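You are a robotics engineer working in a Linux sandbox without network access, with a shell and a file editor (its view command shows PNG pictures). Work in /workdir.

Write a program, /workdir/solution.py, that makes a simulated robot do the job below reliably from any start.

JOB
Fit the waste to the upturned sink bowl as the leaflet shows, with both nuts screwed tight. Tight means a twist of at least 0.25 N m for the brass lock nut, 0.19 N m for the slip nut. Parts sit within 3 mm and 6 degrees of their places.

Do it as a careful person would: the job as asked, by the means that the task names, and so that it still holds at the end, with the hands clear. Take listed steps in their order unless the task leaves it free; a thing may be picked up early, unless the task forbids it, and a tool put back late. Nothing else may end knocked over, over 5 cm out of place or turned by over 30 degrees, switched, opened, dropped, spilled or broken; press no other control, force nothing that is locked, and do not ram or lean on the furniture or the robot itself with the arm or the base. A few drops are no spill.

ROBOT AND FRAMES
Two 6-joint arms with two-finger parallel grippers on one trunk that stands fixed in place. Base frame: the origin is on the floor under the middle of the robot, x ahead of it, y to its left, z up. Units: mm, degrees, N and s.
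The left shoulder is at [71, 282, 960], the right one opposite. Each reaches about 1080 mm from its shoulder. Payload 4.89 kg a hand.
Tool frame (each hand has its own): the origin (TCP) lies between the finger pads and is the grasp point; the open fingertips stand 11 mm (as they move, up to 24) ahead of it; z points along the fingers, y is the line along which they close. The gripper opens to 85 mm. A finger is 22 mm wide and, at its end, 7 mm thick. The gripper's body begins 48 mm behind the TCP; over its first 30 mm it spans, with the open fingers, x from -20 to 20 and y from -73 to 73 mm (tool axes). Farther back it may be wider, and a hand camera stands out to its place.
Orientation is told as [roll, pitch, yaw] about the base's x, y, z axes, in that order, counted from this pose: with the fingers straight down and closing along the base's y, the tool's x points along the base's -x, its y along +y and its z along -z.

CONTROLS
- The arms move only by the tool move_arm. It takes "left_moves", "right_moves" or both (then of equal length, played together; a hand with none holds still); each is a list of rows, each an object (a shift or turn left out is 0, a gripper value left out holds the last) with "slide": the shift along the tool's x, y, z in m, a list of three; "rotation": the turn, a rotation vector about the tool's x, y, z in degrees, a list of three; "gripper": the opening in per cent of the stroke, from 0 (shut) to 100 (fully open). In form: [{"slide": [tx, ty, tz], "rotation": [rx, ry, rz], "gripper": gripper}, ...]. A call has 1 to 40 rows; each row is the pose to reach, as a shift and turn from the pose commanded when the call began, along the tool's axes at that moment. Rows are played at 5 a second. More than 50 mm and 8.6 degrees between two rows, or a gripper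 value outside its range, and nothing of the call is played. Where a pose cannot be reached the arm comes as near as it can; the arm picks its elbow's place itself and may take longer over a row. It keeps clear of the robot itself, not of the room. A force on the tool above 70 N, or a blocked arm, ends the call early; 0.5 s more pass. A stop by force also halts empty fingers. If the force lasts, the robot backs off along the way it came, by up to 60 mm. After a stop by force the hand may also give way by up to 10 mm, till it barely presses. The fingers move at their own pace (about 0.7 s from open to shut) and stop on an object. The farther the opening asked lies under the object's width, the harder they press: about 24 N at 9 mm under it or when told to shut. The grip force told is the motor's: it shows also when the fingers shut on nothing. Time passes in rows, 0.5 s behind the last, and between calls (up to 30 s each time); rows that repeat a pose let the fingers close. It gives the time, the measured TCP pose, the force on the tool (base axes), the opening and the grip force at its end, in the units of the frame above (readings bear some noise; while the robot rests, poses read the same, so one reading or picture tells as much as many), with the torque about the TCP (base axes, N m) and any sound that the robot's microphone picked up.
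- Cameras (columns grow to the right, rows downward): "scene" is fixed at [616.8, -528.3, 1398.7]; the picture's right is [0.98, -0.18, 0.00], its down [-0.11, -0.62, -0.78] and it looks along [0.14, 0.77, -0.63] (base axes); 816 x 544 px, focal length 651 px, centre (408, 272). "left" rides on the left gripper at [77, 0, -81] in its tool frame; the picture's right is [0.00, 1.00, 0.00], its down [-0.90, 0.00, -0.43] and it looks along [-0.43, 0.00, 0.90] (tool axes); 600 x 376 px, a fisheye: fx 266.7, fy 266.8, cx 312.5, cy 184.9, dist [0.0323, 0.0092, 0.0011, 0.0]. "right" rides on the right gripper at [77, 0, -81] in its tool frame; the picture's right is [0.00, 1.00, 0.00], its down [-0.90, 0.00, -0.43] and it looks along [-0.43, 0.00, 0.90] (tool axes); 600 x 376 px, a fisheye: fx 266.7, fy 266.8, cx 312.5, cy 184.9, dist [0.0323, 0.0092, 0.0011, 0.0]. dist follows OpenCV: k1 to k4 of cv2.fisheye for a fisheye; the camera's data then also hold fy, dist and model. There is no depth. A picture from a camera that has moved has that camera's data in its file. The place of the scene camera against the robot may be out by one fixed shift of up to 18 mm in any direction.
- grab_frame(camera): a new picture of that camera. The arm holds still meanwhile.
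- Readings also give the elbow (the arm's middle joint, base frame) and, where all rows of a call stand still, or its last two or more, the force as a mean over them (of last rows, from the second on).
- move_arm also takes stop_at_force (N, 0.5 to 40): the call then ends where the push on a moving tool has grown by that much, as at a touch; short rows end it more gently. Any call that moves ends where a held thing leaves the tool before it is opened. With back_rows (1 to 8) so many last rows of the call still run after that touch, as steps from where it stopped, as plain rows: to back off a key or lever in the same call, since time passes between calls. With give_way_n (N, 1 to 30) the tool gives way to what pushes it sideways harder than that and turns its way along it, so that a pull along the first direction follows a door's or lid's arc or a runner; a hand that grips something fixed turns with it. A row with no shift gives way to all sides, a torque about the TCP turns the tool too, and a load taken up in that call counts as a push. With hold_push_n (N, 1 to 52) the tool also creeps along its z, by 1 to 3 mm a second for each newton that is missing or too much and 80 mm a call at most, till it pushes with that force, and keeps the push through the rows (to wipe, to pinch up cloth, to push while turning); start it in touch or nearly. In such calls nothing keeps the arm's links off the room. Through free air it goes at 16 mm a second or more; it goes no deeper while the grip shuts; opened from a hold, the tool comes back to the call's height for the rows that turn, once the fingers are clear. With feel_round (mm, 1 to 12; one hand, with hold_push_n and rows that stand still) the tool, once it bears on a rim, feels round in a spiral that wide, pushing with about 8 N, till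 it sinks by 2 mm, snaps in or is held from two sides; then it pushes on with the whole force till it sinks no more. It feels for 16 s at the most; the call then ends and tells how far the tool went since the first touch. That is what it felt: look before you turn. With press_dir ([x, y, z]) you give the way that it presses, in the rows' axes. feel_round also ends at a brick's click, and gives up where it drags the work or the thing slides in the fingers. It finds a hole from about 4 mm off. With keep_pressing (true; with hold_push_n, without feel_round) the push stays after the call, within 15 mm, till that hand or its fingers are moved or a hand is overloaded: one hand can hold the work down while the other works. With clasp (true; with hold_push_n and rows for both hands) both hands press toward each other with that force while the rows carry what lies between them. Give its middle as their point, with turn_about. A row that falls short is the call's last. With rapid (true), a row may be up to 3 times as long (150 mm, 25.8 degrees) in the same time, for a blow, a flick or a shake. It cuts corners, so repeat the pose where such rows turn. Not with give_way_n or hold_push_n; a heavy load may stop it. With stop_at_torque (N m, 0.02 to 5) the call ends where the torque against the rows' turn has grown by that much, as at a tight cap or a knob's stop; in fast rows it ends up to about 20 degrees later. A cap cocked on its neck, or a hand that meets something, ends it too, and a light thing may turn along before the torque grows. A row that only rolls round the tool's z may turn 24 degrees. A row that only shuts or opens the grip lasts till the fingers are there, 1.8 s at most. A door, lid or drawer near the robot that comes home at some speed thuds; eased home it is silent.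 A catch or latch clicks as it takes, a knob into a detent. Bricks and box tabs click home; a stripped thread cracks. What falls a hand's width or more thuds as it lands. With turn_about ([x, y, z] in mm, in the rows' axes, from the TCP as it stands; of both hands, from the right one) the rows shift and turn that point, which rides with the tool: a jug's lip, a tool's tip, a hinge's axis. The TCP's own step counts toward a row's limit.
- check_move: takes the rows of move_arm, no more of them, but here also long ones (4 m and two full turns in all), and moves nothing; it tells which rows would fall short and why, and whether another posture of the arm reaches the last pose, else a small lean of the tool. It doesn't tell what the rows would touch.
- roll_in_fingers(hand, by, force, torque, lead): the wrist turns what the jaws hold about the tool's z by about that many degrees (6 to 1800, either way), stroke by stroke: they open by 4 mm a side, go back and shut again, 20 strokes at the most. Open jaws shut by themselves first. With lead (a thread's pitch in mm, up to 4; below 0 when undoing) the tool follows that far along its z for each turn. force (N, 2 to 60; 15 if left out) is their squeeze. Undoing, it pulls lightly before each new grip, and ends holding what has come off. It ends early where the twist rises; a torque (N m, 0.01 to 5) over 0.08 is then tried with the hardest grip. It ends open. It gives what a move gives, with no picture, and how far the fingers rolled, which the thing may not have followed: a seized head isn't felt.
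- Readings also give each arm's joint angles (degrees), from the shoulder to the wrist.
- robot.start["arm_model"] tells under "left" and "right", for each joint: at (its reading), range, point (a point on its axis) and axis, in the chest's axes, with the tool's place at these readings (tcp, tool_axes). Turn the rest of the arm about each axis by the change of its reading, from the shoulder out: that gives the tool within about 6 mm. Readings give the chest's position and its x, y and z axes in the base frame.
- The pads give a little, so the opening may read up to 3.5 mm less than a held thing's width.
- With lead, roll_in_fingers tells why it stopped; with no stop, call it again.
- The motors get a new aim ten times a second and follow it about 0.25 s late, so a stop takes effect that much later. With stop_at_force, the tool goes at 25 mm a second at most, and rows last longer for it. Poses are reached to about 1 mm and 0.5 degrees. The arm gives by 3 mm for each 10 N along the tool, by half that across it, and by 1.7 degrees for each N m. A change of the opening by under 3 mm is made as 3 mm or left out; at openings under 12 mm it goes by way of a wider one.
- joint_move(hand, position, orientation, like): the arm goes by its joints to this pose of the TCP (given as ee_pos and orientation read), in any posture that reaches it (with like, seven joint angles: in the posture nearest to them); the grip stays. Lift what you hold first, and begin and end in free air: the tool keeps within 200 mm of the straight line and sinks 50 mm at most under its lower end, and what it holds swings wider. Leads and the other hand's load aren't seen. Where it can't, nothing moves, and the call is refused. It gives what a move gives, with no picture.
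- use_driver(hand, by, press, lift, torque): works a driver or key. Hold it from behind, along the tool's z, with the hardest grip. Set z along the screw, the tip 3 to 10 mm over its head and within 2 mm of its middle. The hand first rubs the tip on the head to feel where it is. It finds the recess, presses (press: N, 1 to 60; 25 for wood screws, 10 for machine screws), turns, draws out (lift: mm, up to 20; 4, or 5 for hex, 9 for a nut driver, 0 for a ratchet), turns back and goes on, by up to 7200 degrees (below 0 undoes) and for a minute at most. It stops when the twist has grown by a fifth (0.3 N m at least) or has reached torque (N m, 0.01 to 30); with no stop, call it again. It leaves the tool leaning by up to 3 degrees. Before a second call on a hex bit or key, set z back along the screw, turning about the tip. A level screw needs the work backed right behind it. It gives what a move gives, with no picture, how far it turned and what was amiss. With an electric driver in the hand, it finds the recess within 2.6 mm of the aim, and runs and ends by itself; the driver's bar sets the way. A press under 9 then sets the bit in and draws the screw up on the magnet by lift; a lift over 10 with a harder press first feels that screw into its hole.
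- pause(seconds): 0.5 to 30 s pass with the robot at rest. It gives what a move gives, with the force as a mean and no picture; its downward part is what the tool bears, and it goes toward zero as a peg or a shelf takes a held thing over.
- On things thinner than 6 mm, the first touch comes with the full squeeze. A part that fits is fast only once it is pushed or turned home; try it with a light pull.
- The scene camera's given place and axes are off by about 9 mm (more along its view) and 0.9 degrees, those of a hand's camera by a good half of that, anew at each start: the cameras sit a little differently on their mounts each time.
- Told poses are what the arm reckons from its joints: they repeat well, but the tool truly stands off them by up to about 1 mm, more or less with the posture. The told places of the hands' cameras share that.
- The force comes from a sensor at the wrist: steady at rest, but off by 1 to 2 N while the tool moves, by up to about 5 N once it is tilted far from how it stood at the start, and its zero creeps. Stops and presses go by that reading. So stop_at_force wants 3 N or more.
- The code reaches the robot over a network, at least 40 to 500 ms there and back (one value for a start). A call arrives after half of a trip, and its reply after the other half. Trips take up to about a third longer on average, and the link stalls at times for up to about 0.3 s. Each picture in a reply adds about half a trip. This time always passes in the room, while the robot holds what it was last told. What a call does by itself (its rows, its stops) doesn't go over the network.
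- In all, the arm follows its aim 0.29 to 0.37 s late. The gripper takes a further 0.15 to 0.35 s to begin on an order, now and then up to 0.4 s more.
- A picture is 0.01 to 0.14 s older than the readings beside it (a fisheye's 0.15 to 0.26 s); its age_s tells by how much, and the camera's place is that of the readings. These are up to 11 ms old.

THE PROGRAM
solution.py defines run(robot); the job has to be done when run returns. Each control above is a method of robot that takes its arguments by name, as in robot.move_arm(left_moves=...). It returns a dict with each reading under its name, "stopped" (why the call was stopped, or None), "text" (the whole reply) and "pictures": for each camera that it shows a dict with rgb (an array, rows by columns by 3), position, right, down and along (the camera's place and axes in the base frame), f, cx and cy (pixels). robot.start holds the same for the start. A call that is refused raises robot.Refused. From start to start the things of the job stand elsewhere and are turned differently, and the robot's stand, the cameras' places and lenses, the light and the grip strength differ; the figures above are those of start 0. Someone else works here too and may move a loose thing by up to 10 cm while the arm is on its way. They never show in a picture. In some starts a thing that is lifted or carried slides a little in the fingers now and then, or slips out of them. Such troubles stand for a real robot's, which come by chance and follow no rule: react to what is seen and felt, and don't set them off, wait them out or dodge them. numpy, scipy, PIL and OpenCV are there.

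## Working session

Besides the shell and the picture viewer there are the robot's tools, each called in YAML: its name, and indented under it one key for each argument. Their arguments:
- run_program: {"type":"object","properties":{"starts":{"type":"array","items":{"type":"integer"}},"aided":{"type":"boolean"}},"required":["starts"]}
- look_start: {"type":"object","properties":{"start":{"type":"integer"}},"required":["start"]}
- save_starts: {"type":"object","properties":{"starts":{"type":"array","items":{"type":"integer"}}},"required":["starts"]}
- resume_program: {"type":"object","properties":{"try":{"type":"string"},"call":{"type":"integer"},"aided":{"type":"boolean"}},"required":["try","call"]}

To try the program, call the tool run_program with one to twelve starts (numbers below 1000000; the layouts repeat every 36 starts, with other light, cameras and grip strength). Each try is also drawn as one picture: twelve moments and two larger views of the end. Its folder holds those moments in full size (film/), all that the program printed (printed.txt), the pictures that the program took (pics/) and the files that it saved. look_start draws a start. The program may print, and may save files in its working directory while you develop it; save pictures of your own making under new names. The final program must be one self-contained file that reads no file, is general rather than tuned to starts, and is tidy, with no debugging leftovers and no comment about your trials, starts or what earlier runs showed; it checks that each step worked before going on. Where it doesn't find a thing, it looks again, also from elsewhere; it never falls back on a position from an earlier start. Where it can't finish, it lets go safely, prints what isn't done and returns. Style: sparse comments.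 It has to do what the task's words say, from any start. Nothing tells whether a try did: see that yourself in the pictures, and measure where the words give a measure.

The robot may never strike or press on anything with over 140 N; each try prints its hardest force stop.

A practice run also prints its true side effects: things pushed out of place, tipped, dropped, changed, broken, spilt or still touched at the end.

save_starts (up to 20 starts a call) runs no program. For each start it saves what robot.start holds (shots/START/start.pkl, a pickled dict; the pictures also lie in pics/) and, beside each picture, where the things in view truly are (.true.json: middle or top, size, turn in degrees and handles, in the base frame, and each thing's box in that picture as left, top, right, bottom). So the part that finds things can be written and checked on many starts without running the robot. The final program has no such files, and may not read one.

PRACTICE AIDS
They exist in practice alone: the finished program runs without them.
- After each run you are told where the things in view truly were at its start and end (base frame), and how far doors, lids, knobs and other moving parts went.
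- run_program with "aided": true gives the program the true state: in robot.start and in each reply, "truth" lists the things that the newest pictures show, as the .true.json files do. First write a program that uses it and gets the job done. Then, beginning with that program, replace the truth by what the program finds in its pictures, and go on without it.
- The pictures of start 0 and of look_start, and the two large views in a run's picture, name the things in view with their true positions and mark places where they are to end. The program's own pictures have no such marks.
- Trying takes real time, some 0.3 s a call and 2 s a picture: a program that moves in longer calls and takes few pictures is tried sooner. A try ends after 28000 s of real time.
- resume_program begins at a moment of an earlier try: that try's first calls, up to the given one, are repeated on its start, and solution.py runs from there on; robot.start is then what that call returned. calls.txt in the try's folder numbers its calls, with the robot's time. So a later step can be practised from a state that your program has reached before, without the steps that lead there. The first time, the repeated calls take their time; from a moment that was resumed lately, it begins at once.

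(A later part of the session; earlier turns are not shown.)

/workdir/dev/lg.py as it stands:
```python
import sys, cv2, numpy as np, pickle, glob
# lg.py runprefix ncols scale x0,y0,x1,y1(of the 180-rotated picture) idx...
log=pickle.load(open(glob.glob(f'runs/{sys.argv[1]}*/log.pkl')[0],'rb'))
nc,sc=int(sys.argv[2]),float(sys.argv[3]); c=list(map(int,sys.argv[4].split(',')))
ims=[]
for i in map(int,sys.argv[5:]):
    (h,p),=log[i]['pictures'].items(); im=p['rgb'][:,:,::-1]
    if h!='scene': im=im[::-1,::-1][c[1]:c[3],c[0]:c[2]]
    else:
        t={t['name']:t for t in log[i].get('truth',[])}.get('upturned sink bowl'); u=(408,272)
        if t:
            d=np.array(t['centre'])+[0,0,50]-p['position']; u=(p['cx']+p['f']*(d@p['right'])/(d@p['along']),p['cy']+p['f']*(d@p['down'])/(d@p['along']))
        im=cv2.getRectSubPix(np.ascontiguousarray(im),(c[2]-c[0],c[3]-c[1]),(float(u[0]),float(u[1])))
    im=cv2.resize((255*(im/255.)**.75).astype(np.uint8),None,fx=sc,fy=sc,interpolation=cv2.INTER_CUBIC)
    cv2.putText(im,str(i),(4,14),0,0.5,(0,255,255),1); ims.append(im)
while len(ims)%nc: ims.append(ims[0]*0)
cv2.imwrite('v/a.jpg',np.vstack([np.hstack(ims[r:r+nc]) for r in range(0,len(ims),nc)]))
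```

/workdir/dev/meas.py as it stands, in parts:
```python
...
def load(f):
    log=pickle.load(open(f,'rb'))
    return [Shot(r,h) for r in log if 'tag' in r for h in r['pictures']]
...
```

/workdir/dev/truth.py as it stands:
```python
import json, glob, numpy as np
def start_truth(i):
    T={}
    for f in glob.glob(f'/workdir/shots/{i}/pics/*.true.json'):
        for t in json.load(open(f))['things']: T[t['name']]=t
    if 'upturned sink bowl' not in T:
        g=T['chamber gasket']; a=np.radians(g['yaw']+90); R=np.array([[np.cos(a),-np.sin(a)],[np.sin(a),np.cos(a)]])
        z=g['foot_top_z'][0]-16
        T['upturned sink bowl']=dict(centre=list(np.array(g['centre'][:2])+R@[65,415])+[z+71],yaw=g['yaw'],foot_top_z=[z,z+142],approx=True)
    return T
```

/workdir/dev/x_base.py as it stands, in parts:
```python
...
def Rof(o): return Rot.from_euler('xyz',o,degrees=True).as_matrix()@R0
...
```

View /workdir/v/a.jpg

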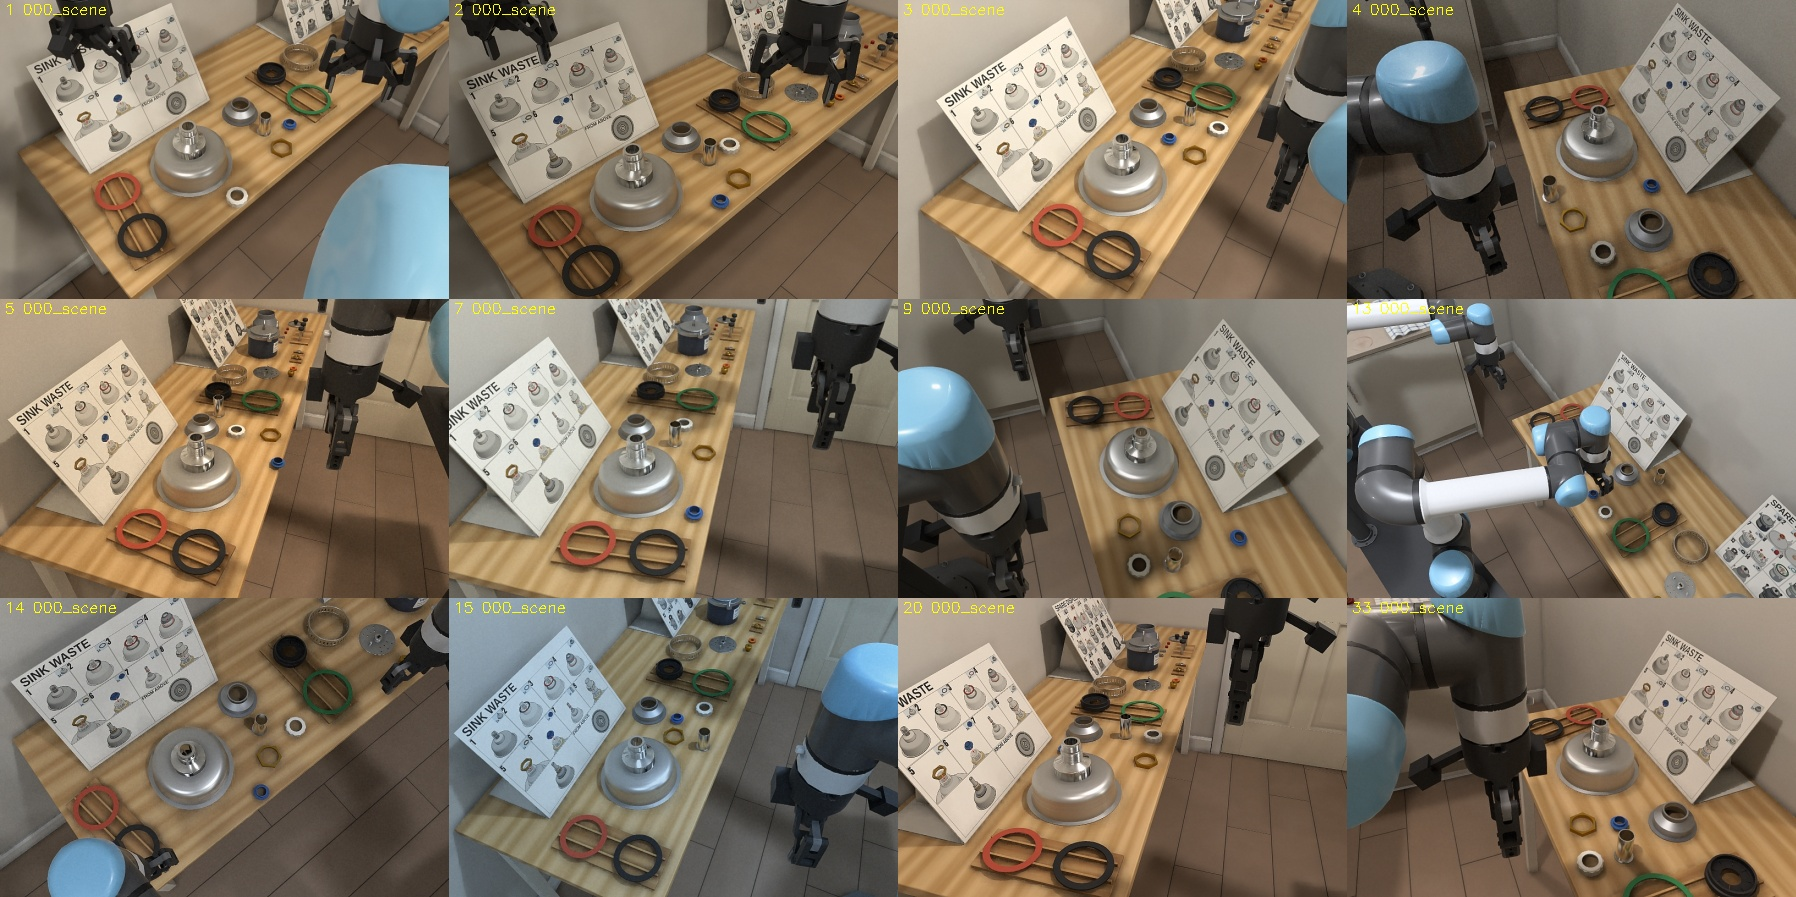

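View /workdir/v/b.jpg

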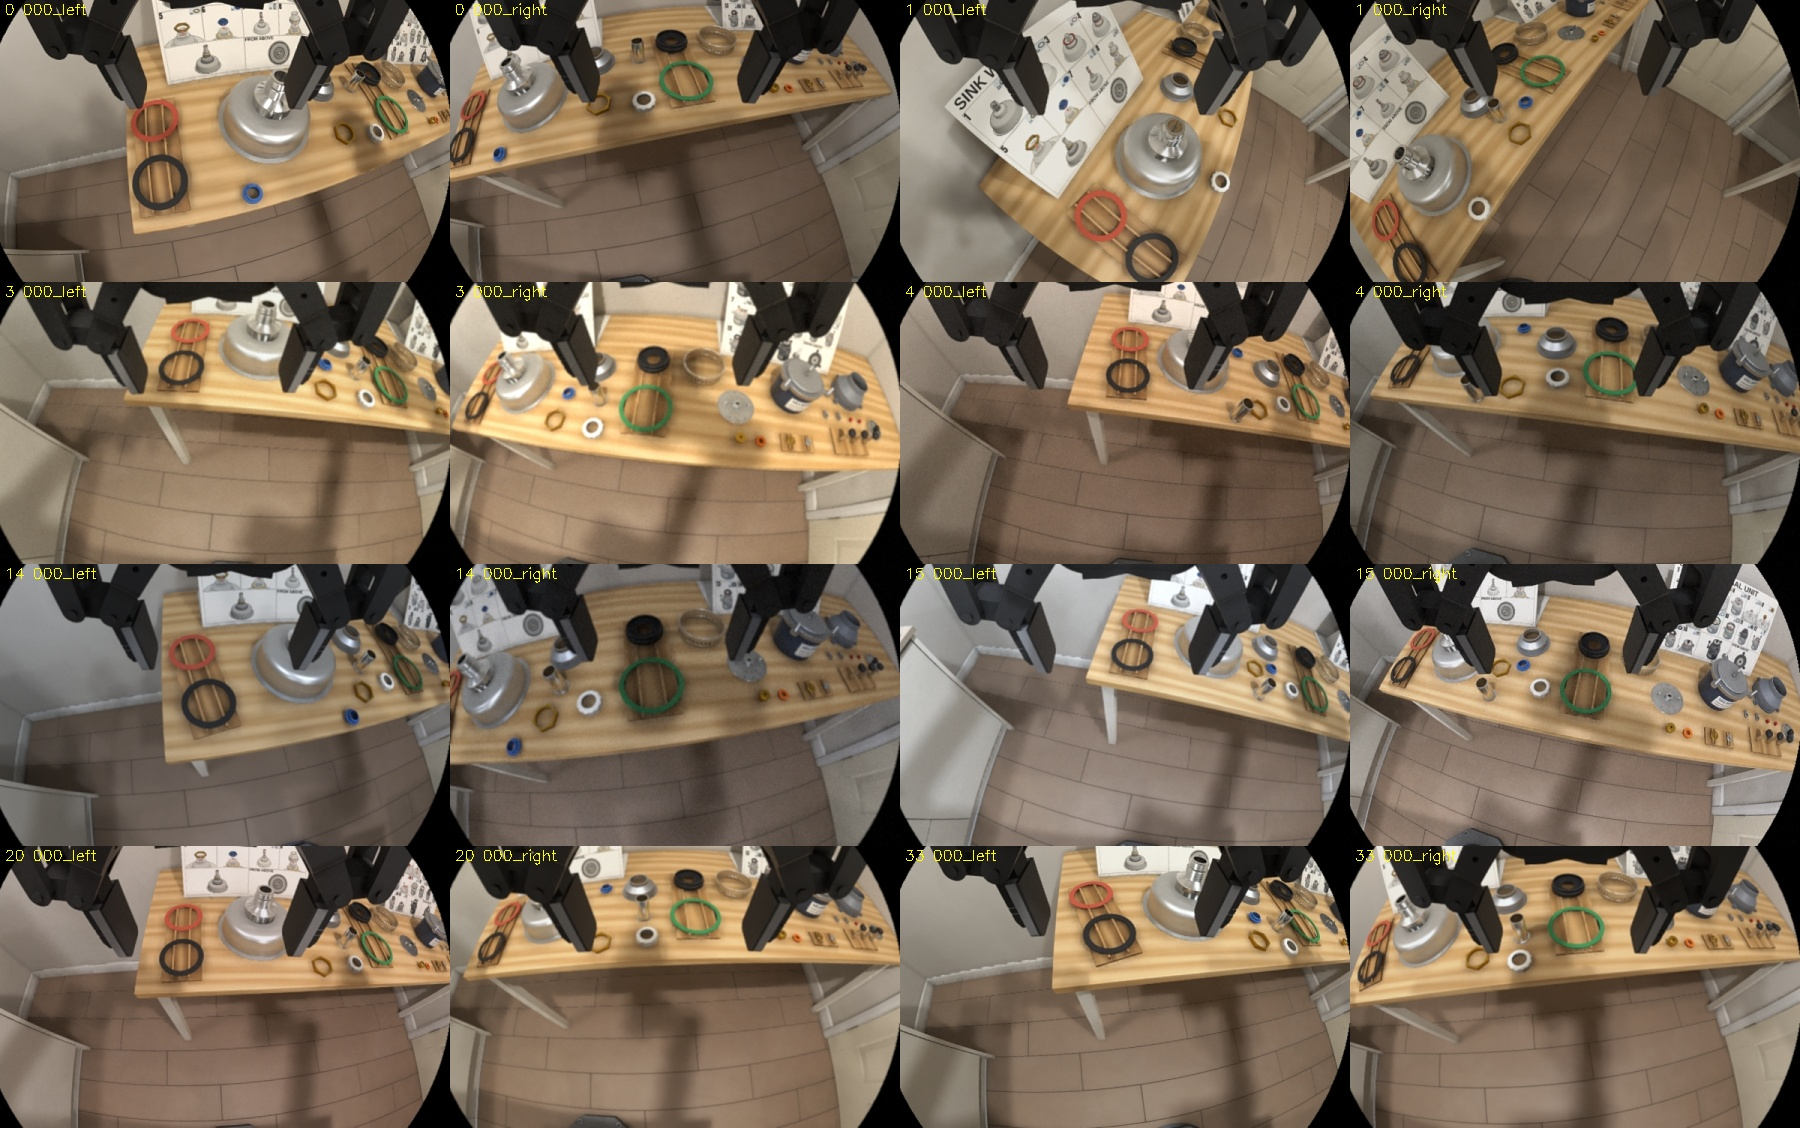

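```bash
cd /workdir && cat > dev/lean.py <<'E'
import sys; sys.path.insert(0,'dev')
from truth import *
from x_base import *
def slack(side,p,R):
    b=np.array([60,420*side,960.]); W=p-242*R[:,2]-b
    d=np.hypot(*W[:2]); out=[]
    az=np.arctan2(W[1],W[0])+side*np.arcsin(134/d)
    u=np.array([np.cos(az),np.sin(az),0]); n=np.array([-u[1],u[0],0])
    a=np.cross(R[:,2],n); a/=np.linalg.norm(a)
    V=W-100*a
    return 817-np.hypot(V@u,V[2])
def need(side,c,z,off=0):
    for th in range(0,60):
        az=np.degrees(np.arctan2(c[1]-420*side,c[0]-60))
        for dy in (0,-30,30):
          for sg in (1,-1):
            R=Rof([0,-th,az+dy])
            if slack(side,np.r_[c[:2],z]-R[:,2]*12+R[:,1]*off*sg,R)>15: return th
    return 99
H={'rubber seal':(25,150),'fibre ring':(25,150),'pressure cup':(45,200),'brass lock nut':(12,165),'flanged washer':(22,175),'tail pipe':(50,210),'slip nut':(12,232)}
for i in range(36):
    T=start_truth(i); B=T['upturned sink bowl']; z0=B['foot_top_z'][0]; b=np.array(B['centre'])
    s=f'{i:2d} turn {min(need(sd,b,z0+155) for sd in (1,-1)):2d} '
    for n,(z1,z2) in H.items():
        if n not in T: s+='    ??      '; continue
        c=np.array(T[n]['centre']); off=49 if z1==25 else 0
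        o=[(max(need(sd,c,z0+z1,off),need(sd,b,z0+z2,off)),sd,need(sd,c,z0+z1,off),need(sd,b,z0+z2,off)) for sd in (1,-1)]
        m=min(o); s+=f" | {'RL'[m[1]>0]} {m[2]:2d},{m[3]:2d}"
    print(s)
E
python dev/lean.py; python - <<'E'
import pickle
s=pickle.load(open('/workdir/shots/0/start.pkl','rb'))
print(s['arm_model'])
for i in range(0,36,3):
    s=pickle.load(open(f'/workdir/shots/{i}/start.pkl','rb')); print(i,s['left_ee_pos'],s['left_orientation'],s['right_ee_pos'],s['right_orientation'], s['chest position'])
log=pickle.load(open('/workdir/runs/005_start19/log.pkl','rb'))
print([(i,r.get('tag'),list(r['pictures'])) for i,r in enumerate(log)])
E
```

```text
 0 turn  0  | L  0, 0 | L  0, 0 | L  3, 0 | L  0, 0 | L  0, 0 | R  1,18 | L  0, 0
 1 turn  0  | R  0, 0 | R  0, 0 | R  0, 0 | R  0, 0 | R  0, 0 | R  0, 0 | R  0, 0
 2 turn  0  | R  0, 0 | R  0, 0 | R  0, 0 | R  0, 0 | R  0, 0 | R  0, 0 | R  0, 0
 3 turn  4  | R  1, 0 | L  1,10 | R  0, 6 | R  0, 4 | R  0, 5 | R  0, 7 | R  0, 8
 4 turn  0  | R  0, 0 | R 18, 0 | R  0, 0 | R  0, 0 | R  0, 0 | R  0, 0 | R  0, 0
 5 turn  0  | L  0, 0 | L  0, 0 | R  0, 0 | R  0, 0 | R  0, 0 | R  0, 0 | R  0, 0
 6 turn  0  | R  0, 0 | L  0, 0 | R  0, 0 | R  0, 0 | R  0, 0 | R  0, 0 | R  0, 0
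 7 turn  0  | R  0, 0 | L  0,12 | R  0, 2 | R  0, 0 | R  0, 1 | R  0, 3 | R  0, 4
 8 turn  0  | L  0, 0 | L  0, 0 | R  0, 2 | R  0, 0 | R  0, 0 | L  0, 0 | L  0, 1
 9 turn  0  | L  0, 0 | L  0, 0 | R  0, 2 | R  0, 0 | R  6, 1 | R  0, 3 | L  0, 0
10 turn  0  | R  0, 0 | R  5, 0 | R  0, 0 | R  0, 0 | R  0, 0 | R  0, 0 | R  0, 0
11 turn  0  | R  0, 0 | L  0, 0 | R  0, 0 | R  0, 0 | R 10, 0 | R  0, 0 | R  0, 1
12 turn  0  | R  0, 0 | R  2, 0 | R  0, 0 | R  0, 0 | R  0, 0 | R  0, 0 | R  0, 0
13 turn  0  | R  0, 0 | R  0, 0 | R  0, 0 | R  0, 0 | R  0, 0 | R  0, 0 | R  0, 0
14 turn  0  | L  0, 0 | L  0, 0 | L 11, 0 | L  0, 0 | L  0, 0 | L  0, 0 | L  0, 0
15 turn  0  | R  0, 0 | R 22, 0 | R  0, 0 | R  0, 0 | R  0, 0 | R  0, 0 | R  0, 0
16 turn  0  | R  0, 0 | R  0, 0 | R  5, 0 | R  0, 0 | R  0, 0 | R  0, 0 | R  0, 0
17 turn  0  | R  0, 0 | L  0, 0 | R  0, 0 | R  0, 0 | R  0, 0 | R  0, 0 | R  0, 0
18 turn  0  | R  0, 0 | L  0, 0 | R  0, 0 | R  0, 0 | R  0, 0 | R  0, 0 | R  0, 0
19 turn  0  | R  0, 0 | L  0, 0 | R  0, 0 | R  0, 0 | R  0, 0 | R  0, 0 | R  0, 0
20 turn  5  | R  1, 0 | L  0, 1 | R  2, 7 | R  0, 5 | R  9, 6 | R  0, 8 | R  0, 9
21 turn  2  | R 11, 0 | L  8,12 | R  0, 4 | R  0, 2 | R  0, 3 | R  0, 5 | R  0, 6
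22 turn  0  | R  0, 0 | R  0, 0 | R  0, 0 | R  0, 0 | R  0, 0 | R  0, 0 | R  0, 0
23 turn  0  | L  0, 0 | L  0, 0 | R  0, 5 | L  0, 0 | L  0, 0 | R  0, 6 | R  0, 7
24 turn  0  | R  0, 0 | L  0, 0 | R  0, 0 | R  0, 0 | R  0, 0 | R  0, 0 | R  0, 0
25 turn  3  | L  0, 0 | L  0, 0 | R  2, 6 | R  0, 4 | R 11, 5 | R  0, 7 | R  0, 8
26 turn  0  | L  0, 0 | L  0, 0 | L 11, 0 | L  0, 0 | L  0, 0 | L  0, 0 | L  0, 0
27 turn  0  | L  0, 0 | L  0, 0 | R  5,19 | L 10, 0 | L  0, 0 | L  0, 0 | L  0, 1
28 turn  0  | R  0, 0 | L  0, 0 | R  0, 0 | R  0, 0 | R  0, 0 | R  0, 0 | R  0, 0
29 turn  0  | L  0, 0 | L  0, 0 | R  3,13 | L  0, 0 | L  0, 0 | L  0, 0 | L  0, 0
30 turn  0  | R  0, 0 | L  0, 0 | R  0, 0 | R  0, 0 | R  0, 0 | R  0, 0 | R  0, 0
31 turn  0  | R  0, 0 | R 19, 0 | R  0, 0 | R  0, 0 | R  0, 0 | R  0, 0 | R  0, 0
32 turn  0  | R  0, 0 | R  0, 0 | R  1, 0 | R  0, 0 | R  0, 0 | R  0, 0 | R  0, 0
33 turn  0  | L  0, 0 | L  0, 0 | R 19,25 | L  0, 0 | L 12, 0 | L 19, 1 | L  5, 3
34 turn  0  | L  0, 0 | L  0, 0 | R  5,16 | L 13, 0 | L  0, 0 | L  0, 0 | L  0, 2
35 turn  0  | L  0, 0 | L  0, 0 | L 13, 0 | L  0, 0 | L  0, 0 | L  0, 0 | L  0, 0
{'left': {'at': [-4.5, 7.68, 0.0, 95.5, 103.04, 89.96, -4.56], 'range': [[-170.0, 170.0], [-95.0, 112.0], [0.0, 0.0], [2.0, 164.0], [-66.0, 273.0], [-170.0, 170.0], [-175.0, 175.0]], 'point': [[60.0, 420.0, 0.0], [70.8, 282.4, 0.0], [70.8, 282.4, 0.0], [117.2, 417.5, 421.2], [497.7, 447.4, 331.8], [507.6, 320.8, 331.8], [607.1, 328.5, 231.6]], 'axis': [[0.0, 0.0, -1.0], [-0.0784, 0.9969, 0.0], [0.0, 0.0, 0.0], [-0.0784, 0.9969, 0.0], [0.0784, -0.9969, 0.0], [0.9969, 0.0784, -0.0023], [0.0023, 0.0009, 1.0]], 'slides': [False, False, False, False, False, False, False], 'tcp': [606.8, 328.4, 89.6], 'tool_axes': [[-1.0, 0.0012, 0.0023], [0.0012, 1.0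, -0.001], [-0.0023, -0.0009, -1.0]]}, 'right': {'at': [14.53, 6.55, 0.0, 97.53, 104.11, 89.93, 14.56], 'range': [[-170.0, 170.0], [-95.0, 112.0], [0.0, 0.0], [2.0, 164.0], [-66.0, 273.0], [-170.0, 170.0], [-175.0, 175.0]], 'point': [[60.0, -420.0, 0.0], [25.4, -286.4, 0.0], [25.4, -286.4, 0.0], [105.2, -401.1, 422.2], [473.2, -305.7, 326.9], [441.4, -182.8, 326.9], [538.2, -157.6, 226.9]], 'axis': [[0.0, 0.0, 1.0], [-0.2508, 0.968, 0.0], [0.0, 0.0, 0.0], [-0.2508, 0.968, 0.0], [0.2508, -0.968, 0.0], [-0.968, -0.2508, -0.0005], [0.0001, 0.0014, -1.0]], 'slides': [False, False, False, False, False, False, False], 'tcp': [538.2, -157.4, 84.9], 'tool_axes': [[-1.0, 0.0006, -0.0001], [0.0006, 1.0, 0.0014], [0.0001, 0.0014, -1.0]]}}
0 [606.8, 328.4, 1049.6] [-0.1, 0.1, -0.1] [538.0, -157.5, 1045.0] [0.1, 0.0, 0.0] [-0.2, 0.0, 960.0]
3 [557.4, 62.7, 1036.5] [0.0, 0.0, 0.0] [608.9, -512.0, 1108.4] [0.1, 0.0, 0.0] [-0.0, -0.1, 960.1]
6 [541.0, 146.3, 1028.7] [0.0, 0.0, 0.0] [664.1, -426.0, 1033.8] [0.0, 0.0, 0.0] [-0.1, 0.2, 959.9]
9 [535.6, 165.6, 1098.0] [0.0, 0.0, -0.1] [507.0, -238.4, 1106.3] [0.0, 0.0, 0.0] [0.1, -0.0, 960.1]
12 [559.3, 31.2, 1066.8] [0.0, 0.0, 0.0] [433.1, -490.5, 1059.9] [0.2, 0.0, -0.2] [-0.1, 0.1, 960.2]
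15 [552.1, 95.6, 1082.3] [0.0, 0.0, 0.0] [545.0, -512.1, 1120.6] [0.0, 0.0, 0.0] [-0.1, -0.1, 960.1]
18 [554.6, 79.7, 1085.2] [0.0, 0.0, 0.0] [586.9, -552.2, 1096.5] [0.0, 0.0, 0.0] [0.1, -0.0, 960.1]
21 [591.4, 184.4, 1047.1] [0.0, 0.0, 0.0] [606.1, -443.2, 1040.1] [0.0, -0.1, -0.1] [-0.0, -0.1, 960.1]
24 [600.6, 188.6, 1053.5] [0.1, -0.1, 0.0] [525.4, -412.0, 1054.4] [0.0, 0.0, 0.0] [-0.0, -0.2, 959.9]
27 [524.8, 197.5, 1027.9] [0.0, 0.0, 0.0] [527.8, -187.8, 1030.4] [0.0, 0.1, 0.0] [0.0, 0.2, 960.2]
30 [555.6, 72.4, 1068.6] [0.0, 0.0, 0.0] [624.5, -473.8, 1070.6] [0.0, 0.0, 0.0] [0.1, 0.0, 959.9]
33 [578.7, 292.2, 1002.6] [0.0, 0.0, -0.1] [624.9, -273.5, 1013.0] [0.0, 0.0, 0.0] [0.1, -0.1, 960.0]
[(0, 'rubber seal', ['left']), (1, 'rubber seal', ['left']), (2, 'rubber seal', ['left']), (3, 'rubber seal', ['left']), (4, 'rubber seal', ['left']), (5, 'rubber seal', ['left']), (6, 'fibre ring', ['left']), (7, 'fibre ring', ['left']), (8, 'fibre ring', ['left']), (9, 'fibre ring', ['left']), (10, 'fibre ring', ['left']), (11, 'fibre ring', ['left']), (12, 'upturned sink bowl', ['left']), (13, 'upturned sink bowl', ['left']), (14, 'upturned sink bowl', ['left']), (15, 'upturned sink bowl', ['left']), (16, 'upturned sink bowl', ['left']), (17, 'upturned sink bowl', ['left']), (18, 'flanged washer', ['left']), (19, 'flanged washer', ['left']), (20, 'flanged washer', ['left']), (21, 'flanged washer', ['left']), (22, 'flanged washer', ['left']), (23, 'flanged washer', ['left']), (24, 'fingers', ['left']), (25, 'fingers', ['left']), (26, 'fingers', ['left']), (27, 'fingers', ['left']), (28, 'fingers', ['left']), (29, 'fingers', ['left']), (30, 'slip nut', ['right']), (31, 'slip nut', ['right']), (32, 'slip nut', ['right']), (33, 'slip nut', ['right']), (34, 'slip nut', ['right']),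 (35, 'slip nut', ['right']), (36, 'brass lock nut', ['right']), (37, 'brass lock nut', ['right']), (38, 'brass lock nut', ['right']), (39, 'brass lock nut', ['right']), (40, 'brass lock nut', ['right']), (41, 'brass lock nut', ['right']), (42, 'tail pipe', ['right']), (43, 'tail pipe', ['right']), (44, 'tail pipe', ['right']), (45, 'tail pipe', ['right']), (46, 'tail pipe', ['right']), (47, 'tail pipe', ['right']), (48, 'pressure cup', ['right']), (49, 'pressure cup', ['right']), (50, 'pressure cup', ['right']), (51, 'pressure cup', ['right']), (52, 'pressure cup', ['right']), (53, 'pressure cup', ['right']), (54, 'upturned sink bowl', ['right']), (55, 'upturned sink bowl', ['right']), (56, 'upturned sink bowl', ['right']), (57, 'upturned sink bowl', ['right']), (58, 'upturned sink bowl', ['right']), (59, 'upturned sink bowl', ['right']), (60, 'flanged washer', ['right']), (61, 'flanged washer', ['right']), (62, 'flanged washer', ['right']), (63, 'flanged washer', ['right']), (64, 'flanged washer', ['right']), (65, 'flanged washer', ['right']), (66, 'fingers', ['right']), (67, 'fingers', ['right']), (68, 'fingers', ['right']), (69, 'fingers', ['right']), (70, 'fingers', ['right']), (71, 'fingers', ['right']), (72, None, ['scene', 'right', 'left'])]
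```

```bash
cd /workdir && python dev/lg.py 005 3 1 0,0,600,376 24 25 26 27 28 29 0 12 30 36 42 48 && cp v/a.jpg v/b.jpg && python dev/lg.py 005 6 1.8 205,110,375,280 18 19 20 21 22 23 30 31 32 33 34 35 36 37 38 39 40 41 42 43 44 45 46 47 54 55 56 57 58 59
```

```text
(no output)
```

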